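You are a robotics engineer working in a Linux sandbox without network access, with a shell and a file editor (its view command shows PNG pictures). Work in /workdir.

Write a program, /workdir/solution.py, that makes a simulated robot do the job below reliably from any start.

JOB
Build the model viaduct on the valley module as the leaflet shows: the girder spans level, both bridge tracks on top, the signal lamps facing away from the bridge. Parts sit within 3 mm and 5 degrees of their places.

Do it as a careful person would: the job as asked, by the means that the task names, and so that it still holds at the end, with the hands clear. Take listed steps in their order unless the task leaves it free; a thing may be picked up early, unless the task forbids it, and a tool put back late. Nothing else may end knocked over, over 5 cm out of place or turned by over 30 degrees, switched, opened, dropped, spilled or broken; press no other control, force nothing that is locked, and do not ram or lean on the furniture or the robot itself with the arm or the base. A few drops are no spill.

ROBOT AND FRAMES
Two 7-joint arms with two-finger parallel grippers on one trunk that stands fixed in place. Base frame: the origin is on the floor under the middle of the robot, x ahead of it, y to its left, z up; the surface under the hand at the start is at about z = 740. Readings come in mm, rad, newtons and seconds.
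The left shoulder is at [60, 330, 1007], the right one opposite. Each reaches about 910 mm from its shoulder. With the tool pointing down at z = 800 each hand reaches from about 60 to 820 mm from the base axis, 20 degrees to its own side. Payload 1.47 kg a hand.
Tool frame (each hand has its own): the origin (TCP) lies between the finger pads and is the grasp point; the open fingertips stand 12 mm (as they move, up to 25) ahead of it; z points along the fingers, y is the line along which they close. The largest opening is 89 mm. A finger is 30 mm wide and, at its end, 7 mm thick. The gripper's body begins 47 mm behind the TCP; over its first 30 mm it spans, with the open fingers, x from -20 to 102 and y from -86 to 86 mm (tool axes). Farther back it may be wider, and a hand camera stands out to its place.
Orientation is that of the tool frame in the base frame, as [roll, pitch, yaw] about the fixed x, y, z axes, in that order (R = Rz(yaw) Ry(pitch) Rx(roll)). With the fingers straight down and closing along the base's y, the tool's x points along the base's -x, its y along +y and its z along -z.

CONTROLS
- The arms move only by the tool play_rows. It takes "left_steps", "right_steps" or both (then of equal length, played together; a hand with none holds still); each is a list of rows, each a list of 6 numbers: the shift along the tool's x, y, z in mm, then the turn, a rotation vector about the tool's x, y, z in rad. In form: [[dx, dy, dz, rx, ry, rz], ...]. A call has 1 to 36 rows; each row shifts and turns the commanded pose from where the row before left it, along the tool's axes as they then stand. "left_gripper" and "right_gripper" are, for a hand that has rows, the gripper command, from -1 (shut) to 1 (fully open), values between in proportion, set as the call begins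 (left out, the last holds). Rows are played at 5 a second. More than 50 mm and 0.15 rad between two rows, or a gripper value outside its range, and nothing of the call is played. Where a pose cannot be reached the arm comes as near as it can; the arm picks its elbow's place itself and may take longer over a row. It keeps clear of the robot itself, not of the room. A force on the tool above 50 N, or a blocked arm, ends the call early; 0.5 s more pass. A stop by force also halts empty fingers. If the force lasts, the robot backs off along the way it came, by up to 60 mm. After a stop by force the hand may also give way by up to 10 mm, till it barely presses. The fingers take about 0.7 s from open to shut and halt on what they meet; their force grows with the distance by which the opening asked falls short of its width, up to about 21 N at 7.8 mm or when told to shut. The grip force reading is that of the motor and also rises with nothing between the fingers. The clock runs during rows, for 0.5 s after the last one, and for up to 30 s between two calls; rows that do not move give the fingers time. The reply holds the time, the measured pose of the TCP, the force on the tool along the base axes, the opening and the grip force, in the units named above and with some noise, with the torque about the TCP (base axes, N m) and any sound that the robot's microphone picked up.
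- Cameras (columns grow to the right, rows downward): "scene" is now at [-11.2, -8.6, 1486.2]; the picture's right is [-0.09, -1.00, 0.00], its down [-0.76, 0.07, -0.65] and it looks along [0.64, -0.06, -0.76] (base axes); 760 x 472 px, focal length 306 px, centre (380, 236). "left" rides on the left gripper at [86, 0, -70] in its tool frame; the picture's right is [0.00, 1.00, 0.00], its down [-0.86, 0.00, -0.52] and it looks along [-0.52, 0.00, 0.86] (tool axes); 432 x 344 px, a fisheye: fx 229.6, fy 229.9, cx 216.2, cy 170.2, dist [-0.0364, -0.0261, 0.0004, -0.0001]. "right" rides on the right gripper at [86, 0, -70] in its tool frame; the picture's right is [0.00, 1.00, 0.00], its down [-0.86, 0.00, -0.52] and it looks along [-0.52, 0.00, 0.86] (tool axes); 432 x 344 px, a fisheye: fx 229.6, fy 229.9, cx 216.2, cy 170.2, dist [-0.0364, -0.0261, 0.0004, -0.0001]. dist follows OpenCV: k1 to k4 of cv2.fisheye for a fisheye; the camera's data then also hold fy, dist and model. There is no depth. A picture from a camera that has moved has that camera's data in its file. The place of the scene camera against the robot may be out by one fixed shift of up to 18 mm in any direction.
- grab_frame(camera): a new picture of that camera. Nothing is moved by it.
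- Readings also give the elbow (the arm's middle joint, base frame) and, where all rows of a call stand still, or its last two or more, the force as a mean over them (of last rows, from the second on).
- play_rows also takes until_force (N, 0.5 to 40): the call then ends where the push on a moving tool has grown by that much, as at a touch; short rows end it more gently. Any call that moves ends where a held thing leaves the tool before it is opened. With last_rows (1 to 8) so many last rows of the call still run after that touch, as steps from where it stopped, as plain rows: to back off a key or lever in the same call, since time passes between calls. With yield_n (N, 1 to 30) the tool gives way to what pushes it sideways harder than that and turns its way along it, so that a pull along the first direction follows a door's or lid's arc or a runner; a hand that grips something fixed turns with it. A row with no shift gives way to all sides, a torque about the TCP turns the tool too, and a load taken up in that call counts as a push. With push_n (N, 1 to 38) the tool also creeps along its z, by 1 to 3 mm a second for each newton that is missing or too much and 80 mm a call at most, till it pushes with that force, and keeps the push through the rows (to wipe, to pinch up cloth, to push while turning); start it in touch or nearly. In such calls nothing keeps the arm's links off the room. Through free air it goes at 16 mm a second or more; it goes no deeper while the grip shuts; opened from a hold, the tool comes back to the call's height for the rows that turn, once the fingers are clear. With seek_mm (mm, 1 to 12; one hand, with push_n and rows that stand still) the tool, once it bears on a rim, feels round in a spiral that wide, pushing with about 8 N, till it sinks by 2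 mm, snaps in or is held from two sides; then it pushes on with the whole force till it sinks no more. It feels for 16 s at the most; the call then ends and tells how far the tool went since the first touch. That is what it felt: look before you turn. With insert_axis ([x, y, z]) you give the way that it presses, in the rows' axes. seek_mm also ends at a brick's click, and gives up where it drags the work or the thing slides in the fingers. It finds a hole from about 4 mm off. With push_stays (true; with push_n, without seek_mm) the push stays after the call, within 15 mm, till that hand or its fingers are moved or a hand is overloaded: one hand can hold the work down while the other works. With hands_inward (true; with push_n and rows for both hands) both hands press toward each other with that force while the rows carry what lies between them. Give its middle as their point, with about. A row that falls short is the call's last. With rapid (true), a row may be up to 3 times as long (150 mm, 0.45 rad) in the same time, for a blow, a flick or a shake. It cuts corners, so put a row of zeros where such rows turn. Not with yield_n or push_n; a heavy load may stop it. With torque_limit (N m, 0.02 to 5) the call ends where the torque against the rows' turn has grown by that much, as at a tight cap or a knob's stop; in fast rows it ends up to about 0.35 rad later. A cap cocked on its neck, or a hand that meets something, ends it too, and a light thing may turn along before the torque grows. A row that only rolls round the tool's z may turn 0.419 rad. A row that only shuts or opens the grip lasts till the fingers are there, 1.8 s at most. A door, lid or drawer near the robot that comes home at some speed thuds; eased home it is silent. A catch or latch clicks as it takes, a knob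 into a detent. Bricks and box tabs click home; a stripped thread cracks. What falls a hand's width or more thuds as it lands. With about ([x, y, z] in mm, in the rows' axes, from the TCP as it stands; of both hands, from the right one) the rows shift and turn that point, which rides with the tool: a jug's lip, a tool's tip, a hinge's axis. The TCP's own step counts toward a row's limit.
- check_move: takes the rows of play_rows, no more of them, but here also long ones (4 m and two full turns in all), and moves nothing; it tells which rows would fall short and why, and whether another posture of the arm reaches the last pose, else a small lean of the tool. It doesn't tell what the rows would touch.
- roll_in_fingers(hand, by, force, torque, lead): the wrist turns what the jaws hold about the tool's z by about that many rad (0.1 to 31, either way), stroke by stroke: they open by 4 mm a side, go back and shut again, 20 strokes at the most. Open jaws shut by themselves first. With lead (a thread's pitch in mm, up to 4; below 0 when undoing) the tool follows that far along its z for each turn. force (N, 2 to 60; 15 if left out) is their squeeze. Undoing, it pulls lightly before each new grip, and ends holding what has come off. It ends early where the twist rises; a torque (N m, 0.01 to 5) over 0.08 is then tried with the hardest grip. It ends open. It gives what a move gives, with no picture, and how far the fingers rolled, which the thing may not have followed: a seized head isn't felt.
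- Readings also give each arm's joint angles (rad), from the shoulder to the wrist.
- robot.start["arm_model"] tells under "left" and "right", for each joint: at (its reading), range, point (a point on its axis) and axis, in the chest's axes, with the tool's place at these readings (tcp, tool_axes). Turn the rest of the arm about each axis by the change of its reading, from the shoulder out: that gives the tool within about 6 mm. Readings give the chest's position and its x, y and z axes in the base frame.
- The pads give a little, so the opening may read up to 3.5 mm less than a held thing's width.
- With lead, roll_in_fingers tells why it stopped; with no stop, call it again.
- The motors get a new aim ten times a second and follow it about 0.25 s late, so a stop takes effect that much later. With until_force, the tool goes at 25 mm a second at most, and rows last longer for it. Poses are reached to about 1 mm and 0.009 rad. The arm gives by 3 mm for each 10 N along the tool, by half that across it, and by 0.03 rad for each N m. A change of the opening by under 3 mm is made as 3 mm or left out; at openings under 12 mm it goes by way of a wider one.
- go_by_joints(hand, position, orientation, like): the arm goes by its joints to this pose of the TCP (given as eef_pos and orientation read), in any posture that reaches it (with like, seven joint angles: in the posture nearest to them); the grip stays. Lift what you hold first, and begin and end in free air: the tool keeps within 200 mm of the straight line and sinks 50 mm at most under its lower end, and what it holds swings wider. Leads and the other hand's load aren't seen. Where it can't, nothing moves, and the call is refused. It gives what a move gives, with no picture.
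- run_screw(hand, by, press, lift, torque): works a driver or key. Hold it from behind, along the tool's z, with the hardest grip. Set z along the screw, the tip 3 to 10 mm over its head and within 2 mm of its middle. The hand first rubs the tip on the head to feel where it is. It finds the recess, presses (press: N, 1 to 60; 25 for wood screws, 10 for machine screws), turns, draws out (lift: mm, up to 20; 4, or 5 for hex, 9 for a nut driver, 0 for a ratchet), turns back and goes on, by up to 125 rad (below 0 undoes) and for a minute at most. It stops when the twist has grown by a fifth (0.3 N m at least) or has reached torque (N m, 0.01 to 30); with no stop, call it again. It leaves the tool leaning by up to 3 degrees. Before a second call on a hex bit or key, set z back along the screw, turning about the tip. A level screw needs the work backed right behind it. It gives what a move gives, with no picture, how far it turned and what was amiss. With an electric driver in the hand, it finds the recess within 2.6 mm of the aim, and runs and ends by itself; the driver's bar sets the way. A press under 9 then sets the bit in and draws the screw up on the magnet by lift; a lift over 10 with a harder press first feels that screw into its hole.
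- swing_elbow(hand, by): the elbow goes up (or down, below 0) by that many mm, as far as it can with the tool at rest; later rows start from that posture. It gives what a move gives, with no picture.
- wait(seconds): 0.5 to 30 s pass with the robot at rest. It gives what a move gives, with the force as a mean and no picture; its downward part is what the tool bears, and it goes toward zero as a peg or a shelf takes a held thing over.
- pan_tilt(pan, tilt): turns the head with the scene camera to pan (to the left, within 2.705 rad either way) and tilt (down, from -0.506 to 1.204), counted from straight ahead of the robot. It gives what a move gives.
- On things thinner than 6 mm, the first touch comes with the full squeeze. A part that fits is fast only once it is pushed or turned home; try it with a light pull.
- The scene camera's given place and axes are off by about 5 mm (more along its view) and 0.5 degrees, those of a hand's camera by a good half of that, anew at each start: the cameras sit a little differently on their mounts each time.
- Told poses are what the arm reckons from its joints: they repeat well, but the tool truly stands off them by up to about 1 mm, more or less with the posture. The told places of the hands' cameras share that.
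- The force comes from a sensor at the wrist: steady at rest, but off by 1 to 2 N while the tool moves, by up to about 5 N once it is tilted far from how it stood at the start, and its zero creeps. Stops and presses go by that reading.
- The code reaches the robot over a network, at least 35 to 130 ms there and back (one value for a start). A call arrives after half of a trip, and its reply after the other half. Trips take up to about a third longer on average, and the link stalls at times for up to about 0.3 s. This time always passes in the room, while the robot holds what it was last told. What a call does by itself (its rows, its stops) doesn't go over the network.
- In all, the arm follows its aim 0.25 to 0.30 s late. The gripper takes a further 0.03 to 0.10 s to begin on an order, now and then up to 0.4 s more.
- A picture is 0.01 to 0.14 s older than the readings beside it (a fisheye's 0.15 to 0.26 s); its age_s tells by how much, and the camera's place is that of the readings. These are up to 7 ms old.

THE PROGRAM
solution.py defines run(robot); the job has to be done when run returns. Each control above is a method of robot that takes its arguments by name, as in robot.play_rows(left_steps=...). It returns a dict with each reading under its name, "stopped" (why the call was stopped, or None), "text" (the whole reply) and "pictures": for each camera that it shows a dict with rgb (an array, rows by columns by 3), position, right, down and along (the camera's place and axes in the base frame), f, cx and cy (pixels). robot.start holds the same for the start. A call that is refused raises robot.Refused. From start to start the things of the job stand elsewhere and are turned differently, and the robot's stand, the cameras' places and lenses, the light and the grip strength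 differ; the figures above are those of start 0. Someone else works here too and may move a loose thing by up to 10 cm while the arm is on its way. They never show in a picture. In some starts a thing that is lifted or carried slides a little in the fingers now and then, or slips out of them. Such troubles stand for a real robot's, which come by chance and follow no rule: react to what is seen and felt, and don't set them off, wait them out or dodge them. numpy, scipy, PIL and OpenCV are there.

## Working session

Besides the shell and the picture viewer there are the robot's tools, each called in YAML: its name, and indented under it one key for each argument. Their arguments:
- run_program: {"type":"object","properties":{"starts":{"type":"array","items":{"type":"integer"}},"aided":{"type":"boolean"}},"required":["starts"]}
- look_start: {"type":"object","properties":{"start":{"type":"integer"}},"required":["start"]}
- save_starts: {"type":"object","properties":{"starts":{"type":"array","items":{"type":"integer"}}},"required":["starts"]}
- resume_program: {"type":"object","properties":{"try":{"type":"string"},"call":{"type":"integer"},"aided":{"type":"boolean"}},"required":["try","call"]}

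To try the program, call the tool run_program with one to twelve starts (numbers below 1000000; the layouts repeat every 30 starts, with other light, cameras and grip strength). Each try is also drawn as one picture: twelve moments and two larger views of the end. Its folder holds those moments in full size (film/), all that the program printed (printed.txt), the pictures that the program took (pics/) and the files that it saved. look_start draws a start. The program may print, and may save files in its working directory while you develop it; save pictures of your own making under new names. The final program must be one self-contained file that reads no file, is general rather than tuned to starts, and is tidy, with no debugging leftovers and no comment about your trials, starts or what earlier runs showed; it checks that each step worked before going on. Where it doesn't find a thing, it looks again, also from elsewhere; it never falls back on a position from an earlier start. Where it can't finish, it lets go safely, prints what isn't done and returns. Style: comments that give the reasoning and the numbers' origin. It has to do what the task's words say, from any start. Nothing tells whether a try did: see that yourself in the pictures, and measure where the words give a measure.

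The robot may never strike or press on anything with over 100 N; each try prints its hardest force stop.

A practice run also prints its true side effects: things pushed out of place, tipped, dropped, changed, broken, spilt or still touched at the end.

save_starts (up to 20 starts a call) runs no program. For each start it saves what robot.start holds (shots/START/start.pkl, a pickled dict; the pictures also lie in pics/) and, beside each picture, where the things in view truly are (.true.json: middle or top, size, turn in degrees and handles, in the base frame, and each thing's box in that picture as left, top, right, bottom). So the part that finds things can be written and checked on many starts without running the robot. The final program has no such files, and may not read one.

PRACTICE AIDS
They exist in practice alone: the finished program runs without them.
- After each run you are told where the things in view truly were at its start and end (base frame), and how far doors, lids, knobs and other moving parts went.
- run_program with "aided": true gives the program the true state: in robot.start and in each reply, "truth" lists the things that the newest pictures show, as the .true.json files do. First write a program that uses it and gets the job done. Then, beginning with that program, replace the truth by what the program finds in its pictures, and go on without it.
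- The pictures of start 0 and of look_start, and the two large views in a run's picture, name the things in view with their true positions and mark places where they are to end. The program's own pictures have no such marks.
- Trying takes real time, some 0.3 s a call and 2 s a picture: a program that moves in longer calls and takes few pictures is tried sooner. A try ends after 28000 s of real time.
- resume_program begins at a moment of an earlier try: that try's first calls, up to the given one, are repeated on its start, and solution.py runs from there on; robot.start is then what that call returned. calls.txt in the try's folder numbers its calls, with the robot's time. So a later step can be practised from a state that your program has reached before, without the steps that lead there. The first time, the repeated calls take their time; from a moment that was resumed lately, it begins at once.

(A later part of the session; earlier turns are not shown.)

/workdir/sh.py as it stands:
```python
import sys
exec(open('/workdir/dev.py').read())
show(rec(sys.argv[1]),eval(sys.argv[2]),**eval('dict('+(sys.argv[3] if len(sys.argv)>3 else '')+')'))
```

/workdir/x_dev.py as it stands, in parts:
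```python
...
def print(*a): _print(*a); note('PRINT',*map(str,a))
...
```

run_program:
  starts: [58,61,62,63,64,65,66,67,68,69]

```text
start 58: the program ran to its end; ended at 953 s after 615 calls; force stops 0; side effects: none; picture: runs/042_start58/film.png
truly, at the start (base frame, mm): short stone pier middle [550.0, -244.0, 774.0], turned -102.0 degrees; tall stone pier middle [545.0, 141.0, 790.0], turned -133.0 degrees; medium stone pier middle [748.0, 218.0, 782.0], turned 100.0 degrees; stone abutment middle [710.0, 174.0, 770.0], turned 88.0 degrees; bridge track middle [477.0, 14.0, 745.0], turned -90.0 degrees; track signal middle [537.0, 199.0, 781.0], turned 161.0 degrees; stone abutment middle [559.0, -359.0, 770.0], turned 25.0 degrees; bridge track middle [471.0, -180.0, 745.0], turned -92.0 degrees; track signal middle [482.0, -330.0, 781.0], turned 173.0 degrees; girder span middle [627.0, 218.0, 750.0], turned 153.0 degrees; girder span middle [549.0, 33.0, 750.0], turned -106.0 degrees; girder span middle [546.0, -152.0, 750.0], turned -72.0 degrees; girder span middle [477.0, -413.0, 750.0], turned 78.0 degrees; valley module middle [647.0, -90.0, 808.0], turned -90.0 degrees; wheelset middle [530.0, 324.0, 754.0], turned -90.0 degrees; viaduct leaflet middle [782.0, -90.0, 885.0], turned -90.0 degrees
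truly, at the end (base frame, mm): short stone pier middle [647.0, -3.0, 820.0], turned 90.0 degrees; tall stone pier middle [647.0, -90.0, 804.0], turned -90.0 degrees; medium stone pier middle [647.0, -178.0, 812.0], turned 90.0 degrees; stone abutment middle [647.0, 85.0, 842.0], turned 90.0 degrees; bridge track middle [648.0, -2.0, 868.0], turned -90.0 degrees; track signal middle [614.0, 119.0, 909.0], turned 91.0 degrees; stone abutment middle [647.0, -266.0, 842.0], turned -90.0 degrees; bridge track middle [647.0, -179.0, 868.0], turned -90.0 degrees; track signal middle [680.0, -300.0, 909.0], turned -90.0 degrees; girder span middle [647.0, 42.0, 858.0], turned 90.0 degrees; girder span middle [647.0, -47.0, 858.0], turned -90.0 degrees; girder span middle [647.0, -134.0, 858.0], turned -90.0 degrees; girder span middle [647.0, -222.0, 858.0], turned 90.0 degrees; green lead middle [364.0, -569.0, 743.0]; green plug middle [478.0, -540.0, 746.0], turned -90.0 degrees; wheelset middle [530.0, 456.0, 754.0], turned -90.0 degrees
the girder span has been moved

start 61: the program ran to its end; ended at 1041 s after 648 calls; force stops 0; side effects: none; picture: runs/042_start61/film.png
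truly, at the start (base frame, mm): short stone pier middle [728.0, -315.0, 774.0], turned -7.0 degrees; tall stone pier middle [729.0, 274.0, 790.0], turned 146.0 degrees; medium stone pier middle [603.0, 323.0, 782.0], turned -58.0 degrees; stone abutment middle [694.0, 350.0, 770.0], turned 168.0 degrees; bridge track middle [430.0, 55.0, 745.0], turned -100.0 degrees; track signal middle [491.0, 264.0, 781.0], turned 155.0 degrees; stone abutment middle [660.0, -332.0, 770.0], turned -24.0 degrees; bridge track middle [419.0, -156.0, 745.0], turned -82.0 degrees; track signal middle [428.0, -276.0, 781.0], turned 175.0 degrees; girder span middle [501.0, 130.0, 750.0], turned -96.0 degrees; girder span middle [570.0, 240.0, 750.0], turned 13.0 degrees; girder span middle [502.0, -159.0, 750.0], turned -78.0 degrees; girder span middle [543.0, -356.0, 750.0], turned -126.0 degrees; valley module middle [597.0, -40.0, 808.0], turned -90.0 degrees; wheelset middle [480.0, 374.0, 754.0], turned -90.0 degrees; viaduct leaflet middle [732.0, -40.0, 885.0], turned -90.0 degrees
truly, at the end (base frame, mm): short stone pier middle [597.0, 47.0, 820.0], turned -90.0 degrees; tall stone pier middle [597.0, -40.0, 804.0], turned 90.0 degrees; medium stone pier middle [597.0, -128.0, 812.0], turned 90.0 degrees; stone abutment middle [597.0, 136.0, 842.0], turned 90.0 degrees; bridge track middle [597.0, 49.0, 868.0], turned -90.0 degrees; track signal middle [564.0, 169.0, 909.0], turned 91.0 degrees; stone abutment middle [597.0, -216.0, 842.0], turned -90.0 degrees; bridge track middle [597.0, -128.0, 868.0], turned -90.0 degrees; track signal middle [630.0, -249.0, 909.0], turned -90.0 degrees; girder span middle [597.0, 4.0, 858.0], turned -90.0 degrees; girder span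 middle [597.0, 92.0, 858.0], turned 90.0 degrees; girder span middle [597.0, -84.0, 858.0], turned -90.0 degrees; girder span middle [597.0, -172.0, 858.0], turned -90.0 degrees; green lead middle [314.0, -519.0, 743.0]; green plug middle [428.0, -490.0, 746.0], turned -90.0 degrees; green plug middle [428.0, -548.0, 746.0], turned -90.0 degrees
the girder span has been moved

start 62: the program ran to its end; ended at 964 s after 619 calls; force stops 0; side effects: none; picture: runs/042_start62/film.png
truly, at the start (base frame, mm): short stone pier middle [428.0, -466.0, 774.0], turned -35.0 degrees; tall stone pier middle [588.0, 137.0, 790.0], turned -80.0 degrees; medium stone pier middle [522.0, 159.0, 782.0], turned -149.0 degrees; stone abutment middle [387.0, 200.0, 770.0], turned 97.0 degrees; bridge track middle [374.0, -48.0, 745.0], turned -92.0 degrees; track signal middle [406.0, 117.0, 781.0], turned -164.0 degrees; stone abutment middle [373.0, -454.0, 770.0], turned -90.0 degrees; bridge track middle [395.0, -258.0, 745.0], turned -90.0 degrees; track signal middle [453.0, -282.0, 781.0], turned -172.0 degrees; girder span middle [660.0, 210.0, 750.0], turned 47.0 degrees; girder span middle [438.0, -32.0, 750.0], turned 70.0 degrees; girder span middle [449.0, -181.0, 750.0], turned -78.0 degrees; girder span middle [518.0, -450.0, 750.0], turned -35.0 degrees; valley module middle [547.0, -140.0, 808.0], turned -90.0 degrees; wheelset middle [430.0, 274.0, 754.0], turned -90.0 degrees; viaduct leaflet middle [682.0, -140.0, 885.0], turned -90.0 degrees
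truly, at the end (base frame, mm): short stone pier middle [547.0, -52.0, 820.0], turned -90.0 degrees; tall stone pier middle [547.0, -140.0, 804.0], turned -90.0 degrees; medium stone pier middle [547.0, -228.0, 812.0], turned -90.0 degrees; stone abutment middle [547.0, 36.0, 842.0], turned 90.0 degrees; bridge track middle [548.0, -51.0, 868.0], turned -90.0 degrees; track signal middle [514.0, 69.0, 909.0], turned 89.0 degrees; stone abutment middle [547.0, -316.0, 842.0], turned -90.0 degrees; bridge track middle [547.0, -229.0, 868.0], turned -90.0 degrees; track signal middle [580.0, -349.0, 909.0], turned -91.0 degrees; girder span middle [547.0, -8.0, 858.0], turned 90.0 degrees; girder span middle [548.0, -96.0, 858.0], turned 90.0 degrees; girder span middle [547.0, -184.0, 858.0], turned -90.0 degrees; girder span middle [547.0, -272.0, 858.0], turned -90.0 degrees; wheelset middle [430.0, 406.0, 754.0], turned -90.0 degrees; wheelset middle [430.0, 361.0, 754.0], turned -90.0 degrees; green plug middle [378.0, -590.0, 746.0], turned -90.0 degrees
the abutment slipped out of the fingers

start 63: the program ran to its end; ended at 892 s after 553 calls; force stops 0; side effects: none; picture: runs/042_start63/film.png
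truly, at the start (base frame, mm): short stone pier middle [600.0, -299.0, 774.0], turned 82.0 degrees; tall stone pier middle [594.0, 228.0, 790.0], turned 168.0 degrees; medium stone pier middle [726.0, 246.0, 782.0], turned 103.0 degrees; stone abutment middle [587.0, 303.0, 770.0], turned -90.0 degrees; bridge track middle [495.0, 48.0, 745.0], turned -90.0 degrees; track signal middle [518.0, 273.0, 781.0], turned -167.0 degrees; stone abutment middle [477.0, -361.0, 770.0], turned 83.0 degrees; bridge track middle [482.0, -169.0, 745.0], turned -89.0 degrees; track signal middle [551.0, -347.0, 781.0], turned 163.0 degrees; girder span middle [549.0, 147.0, 750.0], turned -92.0 degrees; girder span middle [554.0, 23.0, 750.0], turned -88.0 degrees; girder span middle [539.0, -100.0, 750.0], turned -87.0 degrees; girder span middle [699.0, -364.0, 750.0], turned 62.0 degrees; valley module middle [647.0, -40.0, 808.0], turned -90.0 degrees; viaduct leaflet middle [782.0, -40.0, 885.0], turned -90.0 degrees; green plug middle [478.0, -490.0, 746.0], turned -90.0 degrees
truly, at the end (base frame, mm): short stone pier middle [647.0, 48.0, 820.0], turned 90.0 degrees; tall stone pier middle [647.0, -40.0, 804.0], turned -90.0 degrees; medium stone pier middle [647.0, -129.0, 812.0], turned 90.0 degrees; stone abutment middle [647.0, 136.0, 842.0], turned 91.0 degrees; bridge track middle [647.0, 48.0, 868.0], turned -90.0 degrees; track signal middle [614.0, 169.0, 909.0], turned 90.0 degrees; stone abutment middle [647.0, -216.0, 842.0], turned -90.0 degrees; bridge track middle [648.0, -129.0, 868.0], turned -90.0 degrees; track signal middle [680.0, -250.0, 909.0], turned -89.0 degrees; girder span middle [647.0, 91.0, 858.0], turned -90.0 degrees; girder span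 middle [647.0, 4.0, 858.0], turned -90.0 degrees; girder span middle [647.0, -84.0, 858.0], turned -90.0 degrees; girder span middle [647.0, -172.0, 858.0], turned 90.0 degrees; green lead middle [364.0, -519.0, 743.0]; green plug middle [478.0, -490.0, 746.0], turned -90.0 degrees; green plug middle [478.0, -548.0, 746.0], turned -90.0 degrees

start 64: the program ran to its end; ended at 1292 s after 837 calls; force stops 0; side effects: none; picture: runs/042_start64/film.png
truly, at the start (base frame, mm): short stone pier middle [690.0, -338.0, 774.0], turned 101.0 degrees; tall stone pier middle [661.0, 318.0, 790.0], turned -15.0 degrees; medium stone pier middle [581.0, 234.0, 782.0], turned -1.0 degrees; stone abutment middle [487.0, 196.0, 770.0], turned 134.0 degrees; bridge track middle [452.0, 49.0, 745.0], turned -88.0 degrees; track signal middle [405.0, 131.0, 781.0], turned 178.0 degrees; stone abutment middle [512.0, -249.0, 770.0], turned 173.0 degrees; bridge track middle [436.0, -163.0, 745.0], turned -92.0 degrees; track signal middle [454.0, -337.0, 781.0], turned -169.0 degrees; girder span middle [479.0, 280.0, 750.0], turned -61.0 degrees; girder span middle [511.0, 19.0, 750.0], turned 97.0 degrees; girder span middle [515.0, -140.0, 750.0], turned -86.0 degrees; girder span middle [548.0, -354.0, 750.0], turned 9.0 degrees; valley module middle [597.0, -40.0, 808.0], turned -90.0 degrees; wheelset middle [480.0, 375.0, 754.0], turned -90.0 degrees
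truly, at the end (base frame, mm): short stone pier middle [597.0, 48.0, 820.0], turned 90.0 degrees; tall stone pier middle [597.0, -40.0, 804.0], turned -90.0 degrees; medium stone pier middle [597.0, -128.0, 812.0], turned 90.0 degrees; stone abutment middle [597.0, 136.0, 842.0], turned 90.0 degrees; bridge track middle [597.0, 49.0, 868.0], turned -90.0 degrees; track signal middle [564.0, 169.0, 909.0], turned 90.0 degrees; stone abutment middle [597.0, -216.0, 842.0], turned -90.0 degrees; bridge track middle [598.0, -129.0, 868.0], turned -90.0 degrees; track signal middle [630.0, -249.0, 909.0], turned -90.0 degrees; girder span middle [597.0, 92.0, 858.0], turned -90.0 degrees; girder span middle [597.0, 4.0, 858.0], turned 90.0 degrees; girder span middle [597.0, -84.0, 858.0], turned -90.0 degrees; girder span middle [597.0, -172.0, 858.0], turned 90.0 degrees; green lead middle [315.0, -519.0, 743.0]; green plug middle [428.0, -490.0, 746.0], turned -90.0 degrees; green plug middle [428.0, -548.0, 746.0], turned -90.0 degrees
the short pier slipped out of the fingers
the girder span has been moved
the girder span slipped out of the fingers

start 65: the program ran to its end; ended at 1019 s after 641 calls; force stops 0; side effects: none; picture: runs/042_start65/film.png
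truly, at the start (base frame, mm): short stone pier middle [674.0, -407.0, 774.0], turned 74.0 degrees; tall stone pier middle [506.0, 164.0, 790.0], turned -44.0 degrees; medium stone pier middle [813.0, 121.0, 782.0], turned 34.0 degrees; stone abutment middle [589.0, 171.0, 770.0], turned 146.0 degrees; bridge track middle [471.0, -27.0, 745.0], turned -87.0 degrees; track signal middle [520.0, 118.0, 781.0], turned 174.0 degrees; stone abutment middle [477.0, -432.0, 770.0], turned 164.0 degrees; bridge track middle [468.0, -266.0, 745.0], turned -93.0 degrees; track signal middle [529.0, -397.0, 781.0], turned -154.0 degrees; girder span middle [731.0, 228.0, 750.0], turned -99.0 degrees; girder span middle [547.0, -143.0, 750.0], turned -79.0 degrees; girder span middle [573.0, -468.0, 750.0], turned 67.0 degrees; girder span middle [550.0, -312.0, 750.0], turned -108.0 degrees; valley module middle [647.0, -140.0, 808.0], turned -90.0 degrees; wheelset middle [530.0, 274.0, 754.0], turned -90.0 degrees; wheelset middle [530.0, 318.0, 754.0], turned -90.0 degrees
truly, at the end (base frame, mm): short stone pier middle [647.0, -53.0, 820.0], turned 90.0 degrees; tall stone pier middle [647.0, -141.0, 804.0], turned -90.0 degrees; medium stone pier middle [647.0, -228.0, 812.0], turned 89.0 degrees; stone abutment middle [647.0, 36.0, 842.0], turned 90.0 degrees; bridge track middle [647.0, -52.0, 868.0], turned -90.0 degrees; track signal middle [614.0, 69.0, 909.0], turned 90.0 degrees; stone abutment middle [647.0, -316.0, 842.0], turned -89.0 degrees; bridge track middle [647.0, -229.0, 868.0], turned -90.0 degrees; track signal middle [680.0, -350.0, 909.0], turned -89.0 degrees; girder span middle [647.0, -9.0, 858.0], turned -90.0 degrees; girder span middle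 [647.0, -96.0, 858.0], turned -90.0 degrees; girder span middle [647.0, -272.0, 858.0], turned 90.0 degrees; girder span middle [647.0, -185.0, 858.0], turned -90.0 degrees; green lead middle [364.0, -619.0, 743.0]; green plug middle [478.0, -590.0, 746.0], turned -90.0 degrees; wheelset middle [530.0, 406.0, 754.0], turned -90.0 degrees
the bridge track slipped out of the fingers

start 66: the program ran to its end; ended at 965 s after 614 calls; force stops 0; side effects: none; picture: runs/042_start66/film.png
truly, at the start (base frame, mm): short stone pier middle [646.0, -372.0, 774.0], turned -54.0 degrees; tall stone pier middle [517.0, 228.0, 790.0], turned 66.0 degrees; medium stone pier middle [766.0, 281.0, 782.0], turned -174.0 degrees; stone abutment middle [461.0, 196.0, 770.0], turned -174.0 degrees; bridge track middle [470.0, -1.0, 745.0], turned -85.0 degrees; track signal middle [562.0, 162.0, 781.0], turned 160.0 degrees; stone abutment middle [560.0, -337.0, 770.0], turned 140.0 degrees; bridge track middle [481.0, -197.0, 745.0], turned -99.0 degrees; track signal middle [571.0, -287.0, 781.0], turned -152.0 degrees; girder span middle [529.0, 77.0, 750.0], turned -95.0 degrees; girder span middle [545.0, -33.0, 750.0], turned -91.0 degrees; girder span middle [552.0, -166.0, 750.0], turned -105.0 degrees; girder span middle [526.0, -423.0, 750.0], turned -134.0 degrees; wheelset middle [530.0, 324.0, 754.0], turned -90.0 degrees; valley module middle [647.0, -90.0, 808.0], turned -90.0 degrees; wheelset middle [530.0, 368.0, 754.0], turned -90.0 degrees
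truly, at the end (base frame, mm): short stone pier middle [647.0, -2.0, 820.0], turned -90.0 degrees; tall stone pier middle [647.0, -90.0, 804.0], turned 89.0 degrees; medium stone pier middle [647.0, -178.0, 812.0], turned -90.0 degrees; stone abutment middle [647.0, 86.0, 842.0], turned 90.0 degrees; bridge track middle [647.0, -2.0, 868.0], turned 90.0 degrees; track signal middle [614.0, 119.0, 909.0], turned 89.0 degrees; stone abutment middle [647.0, -266.0, 842.0], turned -90.0 degrees; bridge track middle [648.0, -179.0, 868.0], turned -90.0 degrees; track signal middle [680.0, -299.0, 909.0], turned -89.0 degrees; girder span middle [647.0, 42.0, 858.0], turned -90.0 degrees; girder span middle [647.0, -46.0, 858.0], turned -90.0 degrees; girder span middle [647.0, -134.0, 858.0], turned -90.0 degrees; girder span middle [647.0, -222.0, 858.0], turned -90.0 degrees; green lead middle [364.0, -569.0, 743.0]; green plug middle [478.0, -540.0, 746.0], turned -90.0 degrees; wheelset middle [530.0, 456.0, 754.0], turned -90.0 degrees

start 67: the program ran to its end; ended at 1164 s after 709 calls; force stops 0; side effects: none; picture: runs/042_start67/film.png
truly, at the start (base frame, mm): short stone pier middle [627.0, -348.0, 774.0], turned -177.0 degrees; tall stone pier middle [574.0, 233.0, 790.0], turned -101.0 degrees; medium stone pier middle [563.0, 288.0, 782.0], turned 151.0 degrees; stone abutment middle [536.0, 182.0, 770.0], turned 96.0 degrees; bridge track middle [469.0, 52.0, 745.0], turned -87.0 degrees; track signal middle [480.0, 208.0, 781.0], turned 172.0 degrees; stone abutment middle [675.0, -425.0, 770.0], turned 120.0 degrees; bridge track middle [486.0, -144.0, 745.0], turned -90.0 degrees; track signal middle [483.0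, -302.0, 781.0], turned 144.0 degrees; girder span middle [743.0, 340.0, 750.0], turned -127.0 degrees; girder span middle [547.0, 12.0, 750.0], turned -86.0 degrees; girder span middle [547.0, -140.0, 750.0], turned -97.0 degrees; girder span middle [551.0, -275.0, 750.0], turned -70.0 degrees; wheelset middle [530.0, 374.0, 754.0], turned -90.0 degrees; valley module middle [647.0, -40.0, 808.0], turned -90.0 degrees; wheelset middle [530.0, 418.0, 754.0], turned -90.0 degrees
truly, at the end (base frame, mm): short stone pier middle [647.0, 48.0, 820.0], turned 90.0 degrees; tall stone pier middle [647.0, -40.0, 804.0], turned -90.0 degrees; medium stone pier middle [647.0, -128.0, 812.0], turned 90.0 degrees; stone abutment middle [647.0, 136.0, 842.0], turned 90.0 degrees; bridge track middle [648.0, 48.0, 868.0], turned -90.0 degrees; track signal middle [614.0, 169.0, 909.0], turned 90.0 degrees; stone abutment middle [647.0, -216.0, 842.0], turned -90.0 degrees; bridge track middle [647.0, -129.0, 868.0], turned -90.0 degrees; track signal middle [680.0, -249.0, 909.0], turned -91.0 degrees; girder span middle [647.0, 92.0, 858.0], turned 90.0 degrees; girder span middle [647.0, 4.0, 858.0], turned -90.0 degrees; girder span middle [648.0, -84.0, 858.0], turned -90.0 degrees; girder span middle [647.0, -172.0, 858.0], turned -90.0 degrees; green lead middle [364.0, -519.0, 743.0]; green plug middle [478.0, -490.0, 746.0], turned -90.0 degrees; green plug middle [478.0, -548.0, 746.0], turned -90.0 degrees
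the girder span has been moved

start 68: the program ran to its end; ended at 850 s after 561 calls; force stops 0; side effects: none; picture: runs/042_start68/film.png
truly, at the start (base frame, mm): short stone pier middle [642.0, -318.0, 774.0], turned 44.0 degrees; tall stone pier middle [532.0, 300.0, 790.0], turned -159.0 degrees; medium stone pier middle [743.0, 241.0, 782.0], turned 4.0 degrees; stone abutment middle [728.0, 321.0, 770.0], turned -138.0 degrees; bridge track middle [492.0, 81.0, 745.0], turned -92.0 degrees; track signal middle [568.0, 238.0, 781.0], turned -171.0 degrees; stone abutment middle [495.0, -324.0, 770.0], turned -51.0 degrees; bridge track middle [484.0, -141.0, 745.0], turned -88.0 degrees; track signal middle [574.0, -325.0, 781.0], turned 166.0 degrees; girder span middle [554.0, 147.0, 750.0], turned -85.0 degrees; girder span middle [550.0, 18.0, 750.0], turned -89.0 degrees; girder span middle [542.0, -140.0, 750.0], turned -96.0 degrees; girder span middle [753.0, -355.0, 750.0], turned -43.0 degrees; green plug middle [478.0, -490.0, 746.0], turned -90.0 degrees; green lead middle [364.0, -519.0, 743.0]; green plug middle [478.0, -548.0, 746.0], turned -90.0 degrees
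truly, at the end (base frame, mm): short stone pier middle [647.0, 48.0, 820.0], turned 90.0 degrees; tall stone pier middle [647.0, -40.0, 804.0], turned 90.0 degrees; medium stone pier middle [647.0, -128.0, 812.0], turned 90.0 degrees; stone abutment middle [647.0, 136.0, 842.0], turned 90.0 degrees; bridge track middle [648.0, 48.0, 868.0], turned -90.0 degrees; track signal middle [614.0, 169.0, 909.0], turned 89.0 degrees; stone abutment middle [647.0, -216.0, 842.0], turned -91.0 degrees; bridge track middle [647.0, -129.0, 868.0], turned -90.0 degrees; track signal middle [680.0, -249.0, 909.0], turned -90.0 degrees; girder span middle [647.0, 91.0, 858.0], turned -90.0 degrees; girder span middle [647.0, 4.0, 858.0], turned -90.0 degrees; girder span middle [647.0, -84.0, 858.0], turned -90.0 degrees; girder span middle [647.0, -172.0, 858.0], turned -90.0 degrees; green lead middle [364.0, -519.0, 743.0]; green plug middle [478.0, -490.0, 746.0], turned -90.0 degrees; green plug middle [478.0, -548.0, 746.0], turned -90.0 degrees

start 69: the program ran to its end; ended at 1348 s after 835 calls; force stops 0; side effects: none; picture: runs/042_start69/film.png
truly, at the start (base frame, mm): short stone pier middle [486.0, -386.0, 774.0], turned -88.0 degrees; tall stone pier middle [494.0, 278.0, 790.0], turned 11.0 degrees; medium stone pier middle [593.0, 248.0, 782.0], turned 25.0 degrees; stone abutment middle [767.0, 221.0, 770.0], turned 125.0 degrees; bridge track middle [459.0, 63.0, 745.0], turned -89.0 degrees; track signal middle [485.0, 209.0, 781.0], turned -165.0 degrees; stone abutment middle [464.0, -326.0, 770.0], turned 59.0 degrees; bridge track middle [466.0, -130.0, 745.0], turned -86.0 degrees; track signal middle [600.0,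 -360.0, 781.0], turned -173.0 degrees; girder span middle [651.0, 340.0, 750.0], turned 4.0 degrees; girder span middle [514.0, 58.0, 750.0], turned -97.0 degrees; girder span middle [554.0, -155.0, 750.0], turned 72.0 degrees; girder span middle [691.0, -329.0, 750.0], turned -9.0 degrees; valley module middle [647.0, -40.0, 808.0], turned -90.0 degrees; green plug middle [478.0, -490.0, 746.0], turned -90.0 degrees
truly, at the end (base frame, mm): short stone pier middle [647.0, 47.0, 820.0], turned -90.0 degrees; tall stone pier middle [647.0, -40.0, 804.0], turned 90.0 degrees; medium stone pier middle [647.0, -129.0, 812.0], turned -90.0 degrees; stone abutment middle [647.0, 135.0, 842.0], turned 90.0 degrees; bridge track middle [647.0, 48.0, 868.0], turned -90.0 degrees; track signal middle [614.0, 168.0, 909.0], turned 90.0 degrees; stone abutment middle [647.0, -216.0, 842.0], turned -90.0 degrees; bridge track middle [647.0, -129.0, 868.0], turned -90.0 degrees; track signal middle [680.0, -249.0, 909.0], turned -90.0 degrees; girder span middle [647.0, 91.0, 858.0], turned 90.0 degrees; girder span middle [647.0, 4.0, 858.0], turned -90.0 degrees; girder span middle [647.0, -84.0, 858.0], turned 90.0 degrees; girder span middle [647.0, -172.0, 858.0], turned -90.0 degrees; green lead middle [364.0, -519.0, 743.0]; green plug middle [478.0, -490.0, 746.0], turned -90.0 degrees; green plug middle [478.0, -548.0, 746.0], turned -90.0 degrees
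the tall pier slipped out of the fingers
the medium pier has been moved
```

```bash
cd /workdir; python3 notes.py $(ls runs | grep ^042) | sed -E "s/SLID\[[^]]*\]/SL/g" | cut -c1-600; grep -c "view skipped\|met \|flipped" runs/042*/notes.txt | tr '\n' ' '; python3 -c "
import cv2
im=cv2.imread('runs/042_start64/film.png'); print(im.shape); h=im.shape[0]; cv2.imwrite('v/a.png',im[int(h*.55):])"
```

```text
start58: <S > . . shor38/10#35 SL . medl24/30#48 stuck 5.9 . . girr28/0#72 conf [0.83, 0.08] <the girder span has been moved#74> <S > . . . . sigl14/0#124 stuck 6.2,0.6 . <S >
start61: <S > . abur38/10T#28 . shor24/20#41 SL . . . . . girr28/0#85 conf [0.87, 0.18] <the girder span has been moved#87> <S > . . . sigl14/0#129 stuck 6.9 sigr14/0#137 stuck 5.9 <S >
start62: <S > . <the abutment slipped out of the fingers#24> <S > . . . . . . . . . . . . . <S >
start63: <S > . . shor38/10#35 hold 0.5 . medl38/30#48 stuck 6.1 . . . . . brir31/0#95 SL . sigr14/0#111 stuck 6.3 <S >
start64: <S > abul38/0#21 stuck 4.5 SL abur38/0T#29 SL . . <the short pier slipped out of the fingers#46> <S > . . medl24/10#79 SL hold 0.54 . girl3/0#95 conf [0.82, 0.16] <the girder span has been moved#97> <S > girl3/20T#117 . . <the girder span slipped out of the fingers#134> <S > . girr28/0#162 SL . . sigl14/0#184 SL . <S >
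start65: <S > . . . . medl24/60#48 stuck 7.6 SL . . . . . <the bridge track slipped out of the fingers#92> <S 0.74> . . sigl14/0#129 stuck 6.5 . <S >
start66: <S > . abur24/20T#28 LEFT(-0.7 4.3 -0.0|0.1 0.1 -0.9|0.73) . . . medl38/10T#55 . girr28/20#68 stuck 7.1,7.1 conf [0.48, 0.5] . . . . . sigl14/10#117 stuck 6.0 sigr14/20#125 stuck 5.9 <S >
start67: <S > abul24/10T#21 . abur38/10T#34 abur38/0#40 stuck 6.7 . . . girl28/0#68 conf [0.82, 0.27] <the girder span has been moved#70> <S > girl28/22#90 SL girr28/10#99 stuck 12@19.5 . girr28/20T#116 . . . . . <S >
start68: <S > abul38/0#21 SL abur38/0#29 stuck 7.8 SL . . medl24/20#50 SL . girl3/0#66 SL . . . . sigl14/10#104 stuck 6.7 . <S >
start69: <S > abul38/30T#21 SL . . . . <the tall pier slipped out of the fingers#51> <S tal0.77[-1.0,0.0,0.0] 0.78> tall38/45T#73 talr38/30T#79 . medl24/20#91 near 0.26 <the medium pier has been moved#92> <S med0.77[1.0,-0.0,0.0] 0.74> medl38/0T#114 medl38/45T#120 . . . . girr28/10#157 SL . . . sigr14/0#186 SL <S >
runs/042_start58/notes.txt:0 runs/042_start61/notes.txt:0 runs/042_start62/notes.txt:0 runs/042_start63/notes.txt:0 runs/042_start64/notes.txt:0 runs/042_start65/notes.txt:0 runs/042_start66/notes.txt:0 runs/042_start67/notes.txt:0 runs/042_start68/notes.txt:0 runs/042_start69/notes.txt:0 (1000, 1280, 3)
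```

View /workdir/v/a.png

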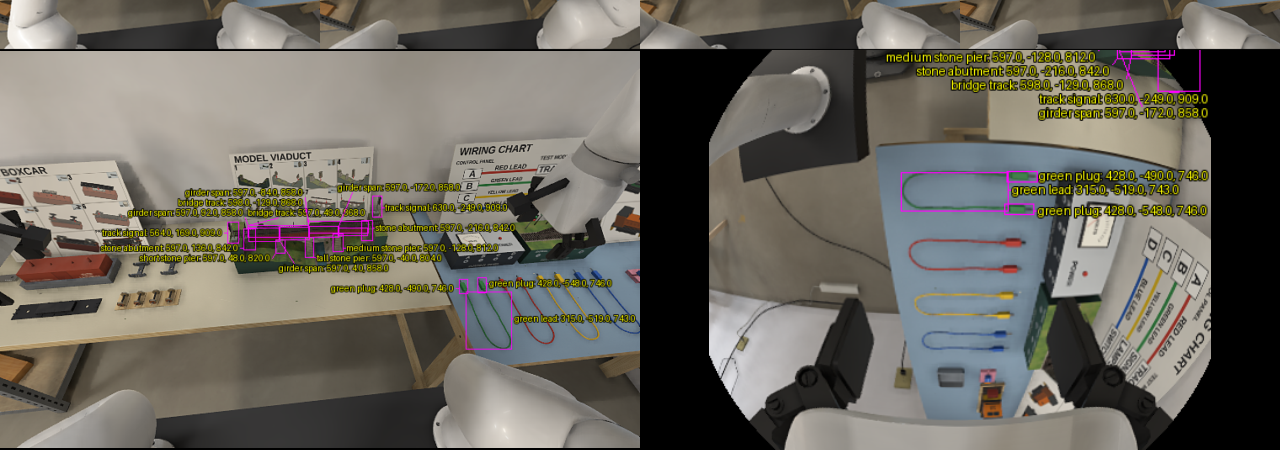

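```bash
cd /workdir && grep -n "medium pier\|thud" runs/042_start69/notes.txt | cut -c1-170 | head -14; OMP_NUM_THREADS=1 python3 sh.py 042_start69 "[79,84,85,91,-13,-3]" "s=1.0,n=3"
```

```text
6:  found medium pier 0.79 [593.6 248.2 739.7] [-0.0 -0.0 1.0]
44:MOVE tall pier left 0.89 38 19.98 True 314.10 | #49 | near medium pier 0.77 | near tall pier 0.75 | near girder span 0.83
58:  found medium pier 0.74 [596.1 251.6 739.6] [-0.0 -0.0 1.0]
64:MOVE tall pier left 7.56 38.00 44.88 False 463.60 | #73 | near tall pier 0.67 | near girder span 0.72 | near medium pier 0.71
82:MOVE medium pier left 1.49 24 20.01 True 605.10 | #91 | near signal 0.82 | near girder span 0.72 | near medium pier 0.26
83:PRINT the medium pier has been moved | #92 | #93 | #94 | #95 | #96 | #97 | #98 | #99 | #100 | #101 | #102 | #103 | #104 | #105 | #106 | #107 | #108 | #109 | #110 | #11
89:  found medium pier 0.77 [588.5 240.0 749.6] [1.0 -0.0 0.0] | #112 | #113
99:MOVE medium pier left 3.19 38 0.26 False 734.30 | #114 | near medium pier 0.71 | near girder span 0.74
100:  confirm medium pier [1.1 0.1] 0.65 | #115
101:  confirm medium pier [0.4 0.6] 0.66
105:MOVE medium pier left 3.08 38 45.05 False 789.40 | #120 | near girder span 0.75 | near girder span 0.72 | near bridge track 0.66 | near bridge track 0.67 | near mediu
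106:  confirm medium pier [1.1 0.4] 0.78 | #121
107:  confirm medium pier [0.5 1.2] 0.64
111:MOVE medium pier right 0.40 38 0.00 True 837.20 | #126 | near girder span 0.90 | near girder span 0.75 | near bridge track 0.82 | near bridge track 0.76 | near medium
```

View /workdir/v/a.png

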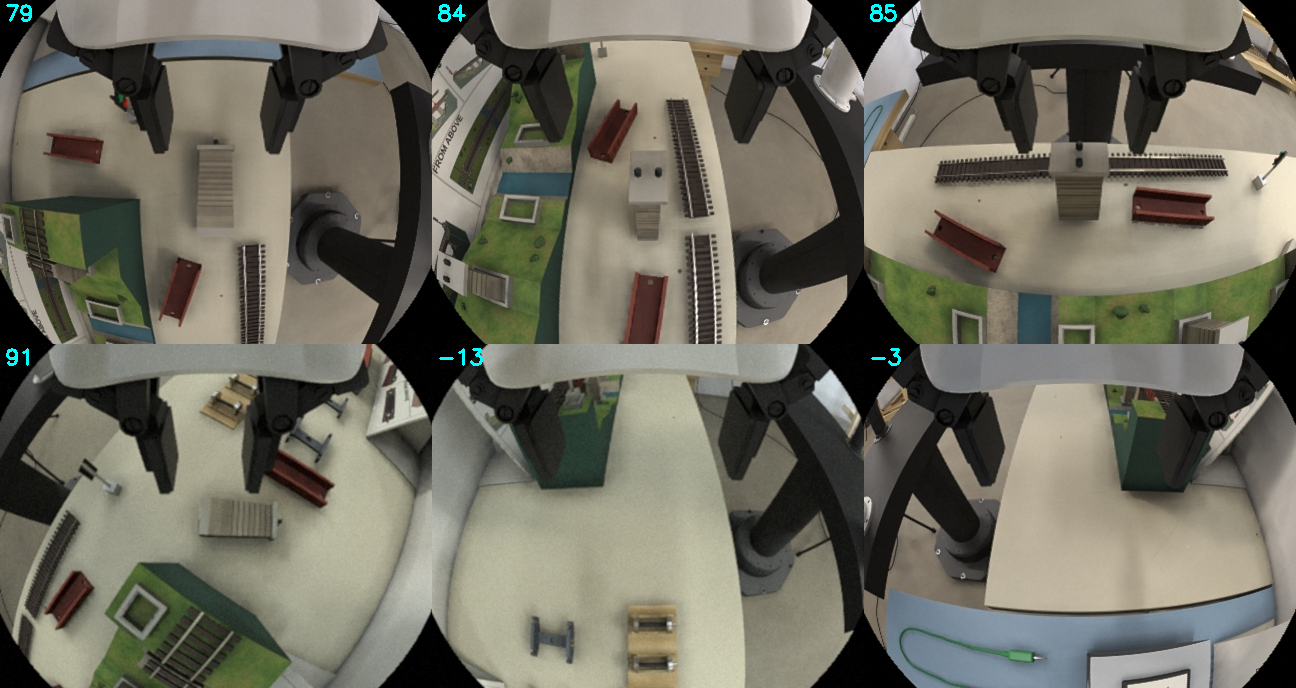

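```bash
cd /workdir; ls; wc -l src/*.py; cat final.py; ls runs | tail -5
```

```text
ba.py
ba0.pkl
cal0.pkl
cases.pkl
dev.py
dims.py
dims_fing.py
dims_mod.py
dims_parts.py
e1.py
ed.py
fin.py
final.py
held.pkl
kin.py
lay.pkl
lay.py
lib0.py
me.py
mk.py
mkres.py
mv.py
notes.py
o0
o1
of
of2
of3
om
pics
runs
sh.py
shots
sig43.pkl
sigwall.pkl
solution.py
src
src_v1
src_v2
src_v3
src_v4
src_v5
start0
stats.py
t1.py
t10.py
t11.py
t12.py
t13.py
t14.py
t15.py
t16.py
t17.py
t18.py
t18s.py
t19.py
t2.py
t20.py
t21.py
t21.sh
t22.py
t23.py
t24.py
t25.py
t26.py
t27.py
t28.py
t29.py
t3.py
t30.py
t31.py
t32.py
t33.py
t34.py
t35.py
t36.py
t37.py
t38.py
t39.py
t4.py
t40.py
t41.py
t42.py
t5.py
t6.py
t7.py
t8.py
t9.py
tp.py
tr.py
v
variants.txt
vz.py
x_collect.py
x_dev.py
x_drop.py
x_lat.py
x_res.py
x_t.py
x_wall.py
   200 src/a_geom.py
   212 src/b_shapes.py
   141 src/c_view.py
   116 src/d_room.py
   199 src/e_move.py
   414 src/f_find.py
   250 src/g_plan.py
   219 src/h_look.py
   289 src/i_job.py
  2040 total
# builds the clean solution.py from src, without the development notes
import glob,re,ast
src=''.join(open(f).read() for f in sorted(glob.glob('/workdir/src/[a-y]_*.py')))
src=''.join(l for l in src.splitlines(True) if not re.match(r'\s*(note\(|D = inv\(guess)',l))
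src=src.replace('except Refusal as refusal:\n                refused','except Refusal:\n                refused')
assert 'note(' not in src and 'open(' not in src and 'truth' not in src
ast.parse(src); open('/workdir/solution.py','w').write(src); print(len(src.splitlines()),'lines, longest',max(map(len,src.splitlines())))
042_start65
042_start66
042_start67
042_start68
042_start69
```

```bash
cd /workdir; cat src/i_job.py
```

```text
# ---------------------------------------------------------------- the job

def track_entry(place, module):
    """The poses by which a track goes into its seat.

    Both tracks together have under 2 mm of play between the abutments. So the outer end goes down
    first, 3 mm short, and slides up to the abutment; then the inner end, 12 mm higher so far, follows.
    """
    out = np.sign(place[:3, 0] @ (place - module)[:3, 3])
    end = pose((out * TRACK.high[0], 0, 0))
    return [place @ end @ pose((out * on, 0, up)) @ turn_y(out * degrees) @ inv(end)
            for on, up, degrees in ((-3, 11, 4), (-3, 1, 4), (1, 1, 4), (1, 1, 0), (1, -1.5, 0))]


class Builder(Watcher):

    # ------------------------------------------------------------ taking a part

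    def approach(self, move):
        """Brings the fingers down round a part, or to just over it."""
        hand, part, grip = move.hand, move.part, move.grip
        self.relief = relief_of(self.module, self.parts)
        # As they narrow, the fingertips swing 13 mm forward and in over whatever stands between them.
        if min(self.relief.room(gripper_cloud(opening), self.tool(hand))[0] for opening in (0, 30, 60)) < 8:
            self.rise(hand, 30)
        self.fingers(hand, grip.opening)
        if self.opening(hand) > grip.opening + 4:
            self.fingers(hand, 89)
            self.stale = True
            raise Trouble(f'something is between the {hand.name} fingers')
        tips = height_of(gripper_cloud(grip.opening), part.where @ grip.onset)
        close = apply(part.where, part.kind.corners)[:, 2].max() - TABLE + 12 - tips
        # Someone may move the part while the arm is on its way, so it is looked at from high up and again from close by.
        high = max(40, CARRY - tips, close)
        self.travel(hand, shifted(part.where @ grip.onset, (0, 0, high)))
        view = self.look(hand)
        self.check_neighbours(view, part.where)
        self.stale = not self.confirm(part, view)
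        if not self.stale and high > close + 13:
            self.stale = bool(self.lower(hand, shifted(part.where @ grip.onset, (0, 0, close)), step=8.0))
            self.stale |= not self.confirm(part, self.look(hand))
        if self.stale:
            raise Trouble(f'the {part.kind.name} has been moved')
        # Until the part is in the hand or has moved, this try counts as failed.
        self.stale = True
        self.failures.append((part.where @ grip.onset, grip.opening))
        # A mere graze also stops the hand, so it goes on once more, slowly.
        for step in (4.0, 1.2):
            self.lower(hand, part.where @ grip.onset, step=step, until_force=6)
            # The fingertips go to within 2 mm of what is under them, so a touch at the very end does no harm.
            if (self.tool(hand) - part.where @ grip.onset)[2, 3] < (2.5 if grip.width else 6):
                return
            note('met', (self.tool(hand) - part.where @ grip.onset)[:3, 3], self.read(hand, 'wrist_force'), self.read(hand, 'moment') * 1000)
        raise Trouble(f'the fingers met something beside the {part.kind.name}')

    def drag(self, move):
        """Presses on a part with the fingertips and slides it along; they cling better than the table does."""
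        hand, part = move.hand, move.part
        self.approach(move)
        self.lower(hand, shifted(self.commanded(hand), (0, 0, -8)), step=1.2, until_force=3)
        start, shift = self.tool(hand), (move.goal - part.where)[:3, 3]
        # It goes in stretches, and ends where the part meets something or is no longer under the fingertips.
        for stretch in [0 * shift] + [shift / 5] * 5:
            stopped = self.slide(hand, shifted(self.tool(hand), stretch), step=4.0, push_n=6, insert_axis=(-start[2, :3]).tolist())
            if stopped or np.linalg.norm(self.read(hand, 'wrist_force')[:2]) > 10 or (start - self.tool(hand))[2, 3] > 12:
                break
            hand.aim = None
        note('dragged', (self.tool(hand) - start)[:3, 3], shift, self.read(hand, 'wrist_force'))
        part.where = shifted(part.where, (self.tool(hand) - start)[:3, 3] * (1, 1, 0) - 2 * unit(shift))
        self.draw_up(hand)
        self.examine(part, 0.56)
        if part not in self.parts or np.linalg.norm(part.middle - apply(move.goal, part.kind.middle)) > np.linalg.norm(shift) / 2:
            raise Trouble(f'the {part.kind.name} did not follow the fingers')
        self.failures.pop()
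        self.stale = False

    def pick(self, move):
        hand, part, grip = move.hand, move.part, move.grip
        self.approach(move)
        dx, _, dz = (inv(part.where @ grip.onset) @ self.tool(hand))[:3, 3]
        self.fingers(hand, 0)
        note('shut', self.read(hand, 'width'), self.read(hand, 'gripper_force'), self.read(hand, 'wrist_force'))
        if not max(1.0, grip.width - 3.6) < self.read(hand, 'width') < min(grip.width + 5, grip.opening - 2):
            self.fingers(hand, grip.opening)
            raise Trouble(f'the fingers did not close on the {part.kind.name}')
        self.parts.remove(part)
        self.failures.pop()
        self.relief, self.stale = relief_of(self.module, self.parts), False
        hand.part, hand.hold, hand.grip = part, inv(grip.tool @ pose((dx, 0, dz))), grip
        hand.width, hand.looks, hand.balks, part.step = self.read(hand, 'width'), None, [], None
        self.sight(hand)
        if stopped := self.rise(hand, max(40, CARRY - height_of(part.kind.cloud, part.where))):
            raise Trouble(f'lifting the {part.kind.name}: {stopped}')

    # ------------------------------------------------------------ setting a part down

    def sight(self, hand):
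        """Looks at the held part. Gives the picture and the hold as it appears there."""
        view, kind = self.look(hand), hand.part.kind
        hold, support, slid = find_in_hand(kind, hand.hold, hand.looks, view, self.solids())
        note('hold', (inv(hand.hold) @ hold)[:3, 3], np.degrees(turn_of(inv(hand.hold) @ hold)), support, 'SLID' * slid)
        hand.hold, hand.looks = hold if slid else hand.hold, looks_of(kind, view.tool @ hold, view)
        view.in_front.append((kind.shape, view.tool @ hold))
        return view, hold

    def line_up(self, hand, goal, seated, height):
        """Holds the part square at a height over its place. Gives that place, and the tool's pose that would set it there."""
        for _ in range(3):
            (view, hold), place = self.sight(hand), goal
            if seated:
                place = site_shift(view, goal, self.built()) @ goal
            else:
                self.check_neighbours(view, goal)
            tool, held = place @ inv(hold), self.tool(hand) @ hold
            room = self.relief.room(gripper_cloud(release_opening(hand.grip)), tool)[0]
            if (room < 0 or np.isnan(hand.inverse(tool)[0, 0])) and len(hand.balks) < 3:
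                hand.balks.append(goal[:3, 3])
                raise Trouble(f'the {hand.part.kind.name} has slid too far in the fingers')
            off = inv(place) @ held
            # The arm ignores turns under 0.009 rad, so small ones are left: what counts is where the part's foot lands.
            askew = np.abs(turn_of(off))
            note('off', off[:3, 3], turn_of(off) * 1000)
            if np.linalg.norm((held - place)[:2, 3]) < 4 and askew.max() < 0.02 and askew[2] * hand.part.kind.high[0] < 0.5:
                tool[:3, :3], tool[:3, 3] = self.commanded(hand)[:3, :3], self.tool(hand)[:3, 3] + place[:3, 3] - held[:3, 3]
                break
            # A wider swing out and back gets the arm to make even a small turn.
            over = shifted(place, (0, 0, height))
            self.slide(hand, shifted(over, (0, 0, 3)) @ turn_z(1.2) @ inv(hold), over @ inv(hold), step=6.0)
        return place, tool

    def seat(self, hand, goal):
        """Lowers the held part into its seat from pause to pause. Where it catches, it tries again a little to the side."""
        kind = hand.part.kind
        heights = (approach_height(kind, goal), *kind.pauses, -1.5)
        self.travel(hand, shifted(goal @ inv(hand.hold), (0, 0, heights[0])))
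        for upper, lower in zip(heights, heights[1:]):
            # The hand's camera judges worst along the pads, so most tries go that way.
            for along, across in ((0, 0), (1, 0), (-1, 0), (0, 0.9), (0, -0.9), (2.2, 0), (-2.2, 0), (0, 0)):
                place, tool = self.line_up(hand, goal, True, upper)
                aside = across * tool[:3, 1] + along * np.cross(tool[:3, 1], Z)
                way = track_entry(place, self.module) if kind is TRACK and lower < 0 else [shifted(place, (0, 0, lower))]
                stopped = self.lower(hand, *[shifted(p @ inv(place) @ tool, aside) for p in way], step=1.2 if upper < 32 else 4.0, until_force=8)
                above = self.tool(hand)[2, 3] - tool[2, 3]
                note('down', lower, (self.tool(hand) - tool)[:3, 3], bool(stopped), self.read(hand, 'wrist_force'), self.read(hand, 'moment') * 1000)
                # A part that has caught stands at least 4.7 mm high, the depth of a track's keel.
                if above < max(3.2, lower + 2.5):
                    break
                self.rise(hand, max(3, upper - above))
            else:
                self.stale = True
                raise Trouble(f'the {kind.name} does not go in')

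    def stand(self, hand, goal):
        """Lowers the held part till it bears on the table."""
        self.travel(hand, shifted(goal @ inv(hand.hold), (0, 0, CARRY)))
        _, tool = self.line_up(hand, goal, False, CARRY)
        if not self.lower(hand, shifted(tool, (0, 0, 12)), step=4.0, until_force=5):
            self.lower(hand, shifted(tool, (0, 0, -2)), step=1.2, until_force=5)
        note('down', (self.tool(hand) - tool)[:3, 3])
        if self.tool(hand)[2, 3] > tool[2, 3] + 5 and len(hand.balks) < 3:
            hand.balks.append(goal[:3, 3])
            self.stale = True
            raise Trouble(f'something lies where the {hand.part.kind.name} was to stand')

    def draw_up(self, hand):
        self.rise(hand, max(40, CARRY - height_of(self.cloud(hand), self.tool(hand))))

    def set_down(self, hand, goal, seated):
        """Brings the held part to its place, lets go and looks whether it stands there."""
        part = hand.part
        (self.seat if seated else self.stand)(hand, goal)
        hand.part, part.where = None, goal
        self.fingers(hand, release_opening(hand.grip))
        self.draw_up(hand)
        self.parts.append(part)
        self.examine(part, 0.56)
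        if part not in self.parts:
            raise Trouble(f'the {part.kind.name} did not stay where it was put')
        if seated and part.step is None:
            raise Trouble(f'the {part.kind.name} does not sit right')

    # ------------------------------------------------------------ the leaflet's steps

    def ways(self, part, seat, without=()):
        """The best move that brings a part toward a seat, or with no seat out of the way. Makeshifts are tried last."""
        best = Move(np.inf)
        for bold in (False, True):
            planner = Planner(self, part, without, bold)
            best = cheapest([best, planner.to_table(avoid=[part.middle]) if seat is None else planner.toward(seat)])
            if best.cost < 8:
                return best
        return cheapest([best, planner.drag()])

    def plan(self, step):
        """The next move toward a step: with a part that goes there, or with another that is in the way."""
        kind, seat = STEPS[step][0], self.seat_of(step)
        # A part that lies astray comes first; otherwise seats and parts both go from left to right.
        loose = sorted((part for part in self.parts if part.kind is kind and part.step is None),
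                       key=lambda part: (stands(part.where), -part.where[1, 3]))
        for part in loose:
            others = [other for other in self.parts if other is not part]
            on_top = lying_over(kind, part.where, others) + lying_over(kind, seat, others)
            move = self.ways(max(on_top, key=lambda other: other.middle[2]), None) if on_top else self.ways(part, seat)
            if np.isfinite(move.cost):
                return move
        for part in loose:
            def distance(other):
                return min(other.kind.hull.distance(apply(inv(other.where), [part.middle, seat[:3, 3]])))

            # The nearest neighbours are taken away, as few as will do.
            near = sorted((other for other in self.parts if other is not part and distance(other) < 130), key=distance)
            for without in [[other] for other in near] + [near[:count] for count in range(2, len(near) + 1)]:
                if np.isfinite(self.ways(part, seat, without).cost):
                    top = without[0]
                    while on_top := lying_over(top.kind, top.where, [other for other in self.parts if other.middle[2] > top.middle[2]]):
                        top = on_top[0]
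                    if np.isfinite((move := self.ways(top, None)).cost):
                        return move
        self.stale = True
        raise Trouble(f'no {kind.name} lies within reach' if loose else f'no {kind.name} was found')

    def recover(self):
        """Leaves the hands empty and clear after a trouble: what is still held is set down on the table."""
        self.call('wait', seconds=1.0)
        for hand in self.hands:
            if height_of(self.cloud(hand), self.tool(hand)) < 160:
                self.draw_up(hand)
            if hand.part is not None:
                # With no better place, it goes back to where it came from.
                goal = Planner(self, hand.part).to_table(avoid=hand.balks).goal
                self.set_down(hand, hand.part.where if goal is None else goal, False)

    def advance(self):
        """Makes one move toward the first open step."""
        self.traces = [trace for trace in self.traces if self.missing()[trace[0]]] + [(part.kind, part.middle) for part in self.parts]
        move = self.plan(self.open_steps()[0])
        note('MOVE', move.part.kind.name, move.hand.name, move.cost, move.grip.width, np.degrees(np.arccos(-(move.part.where @ move.grip.tool)[2, 2].clip(-1, 1))), move.seated, self.reading['clock'])
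        if move.grip.width:
            self.pick(move)
            self.set_down(move.hand, move.goal, move.seated)
        else:
            self.drag(move)
        # A fallen part may have leant on the one that was taken away.
        for part in list(self.parts):
            if part.step is None and part is not move.part and not stands(part.where):
                self.examine(part, 0.56)

    def build(self):
        """Takes the steps in their order and surveys the finished viaduct once more. Gives up where a trouble keeps coming back."""
        troubles, troubled = collections.Counter(), False
        for _ in range(80):
            try:
                if troubled:
                    self.recover()
                    troubled = False
                if self.stale or self.missing() != self.unfound:
                    self.survey()
                if not self.open_steps():
                    return
                self.advance()
                self.stale |= not self.open_steps()
            except Trouble as trouble:
                print(trouble)
                troubled, key = True, (str(trouble), len(self.open_steps()))
                troubles[key] += 1
                if troubles[key] > 3:
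                    return

    def withdraw(self):
        """Sets down what is still held and parks both arms."""
        for _ in range(5):
            try:
                if any(hand.part for hand in self.hands):
                    self.recover()
                for hand in self.hands:
                    self.travel(hand, hand.parking)
                return
            except Trouble as trouble:
                print(trouble)


def run(robot):
    builder = Builder(robot)
    builder.build()
    builder.withdraw()
    for step in builder.open_steps():
        print(f'Not done: step {step + 1} ({STEPS[step][0].name}).')
```

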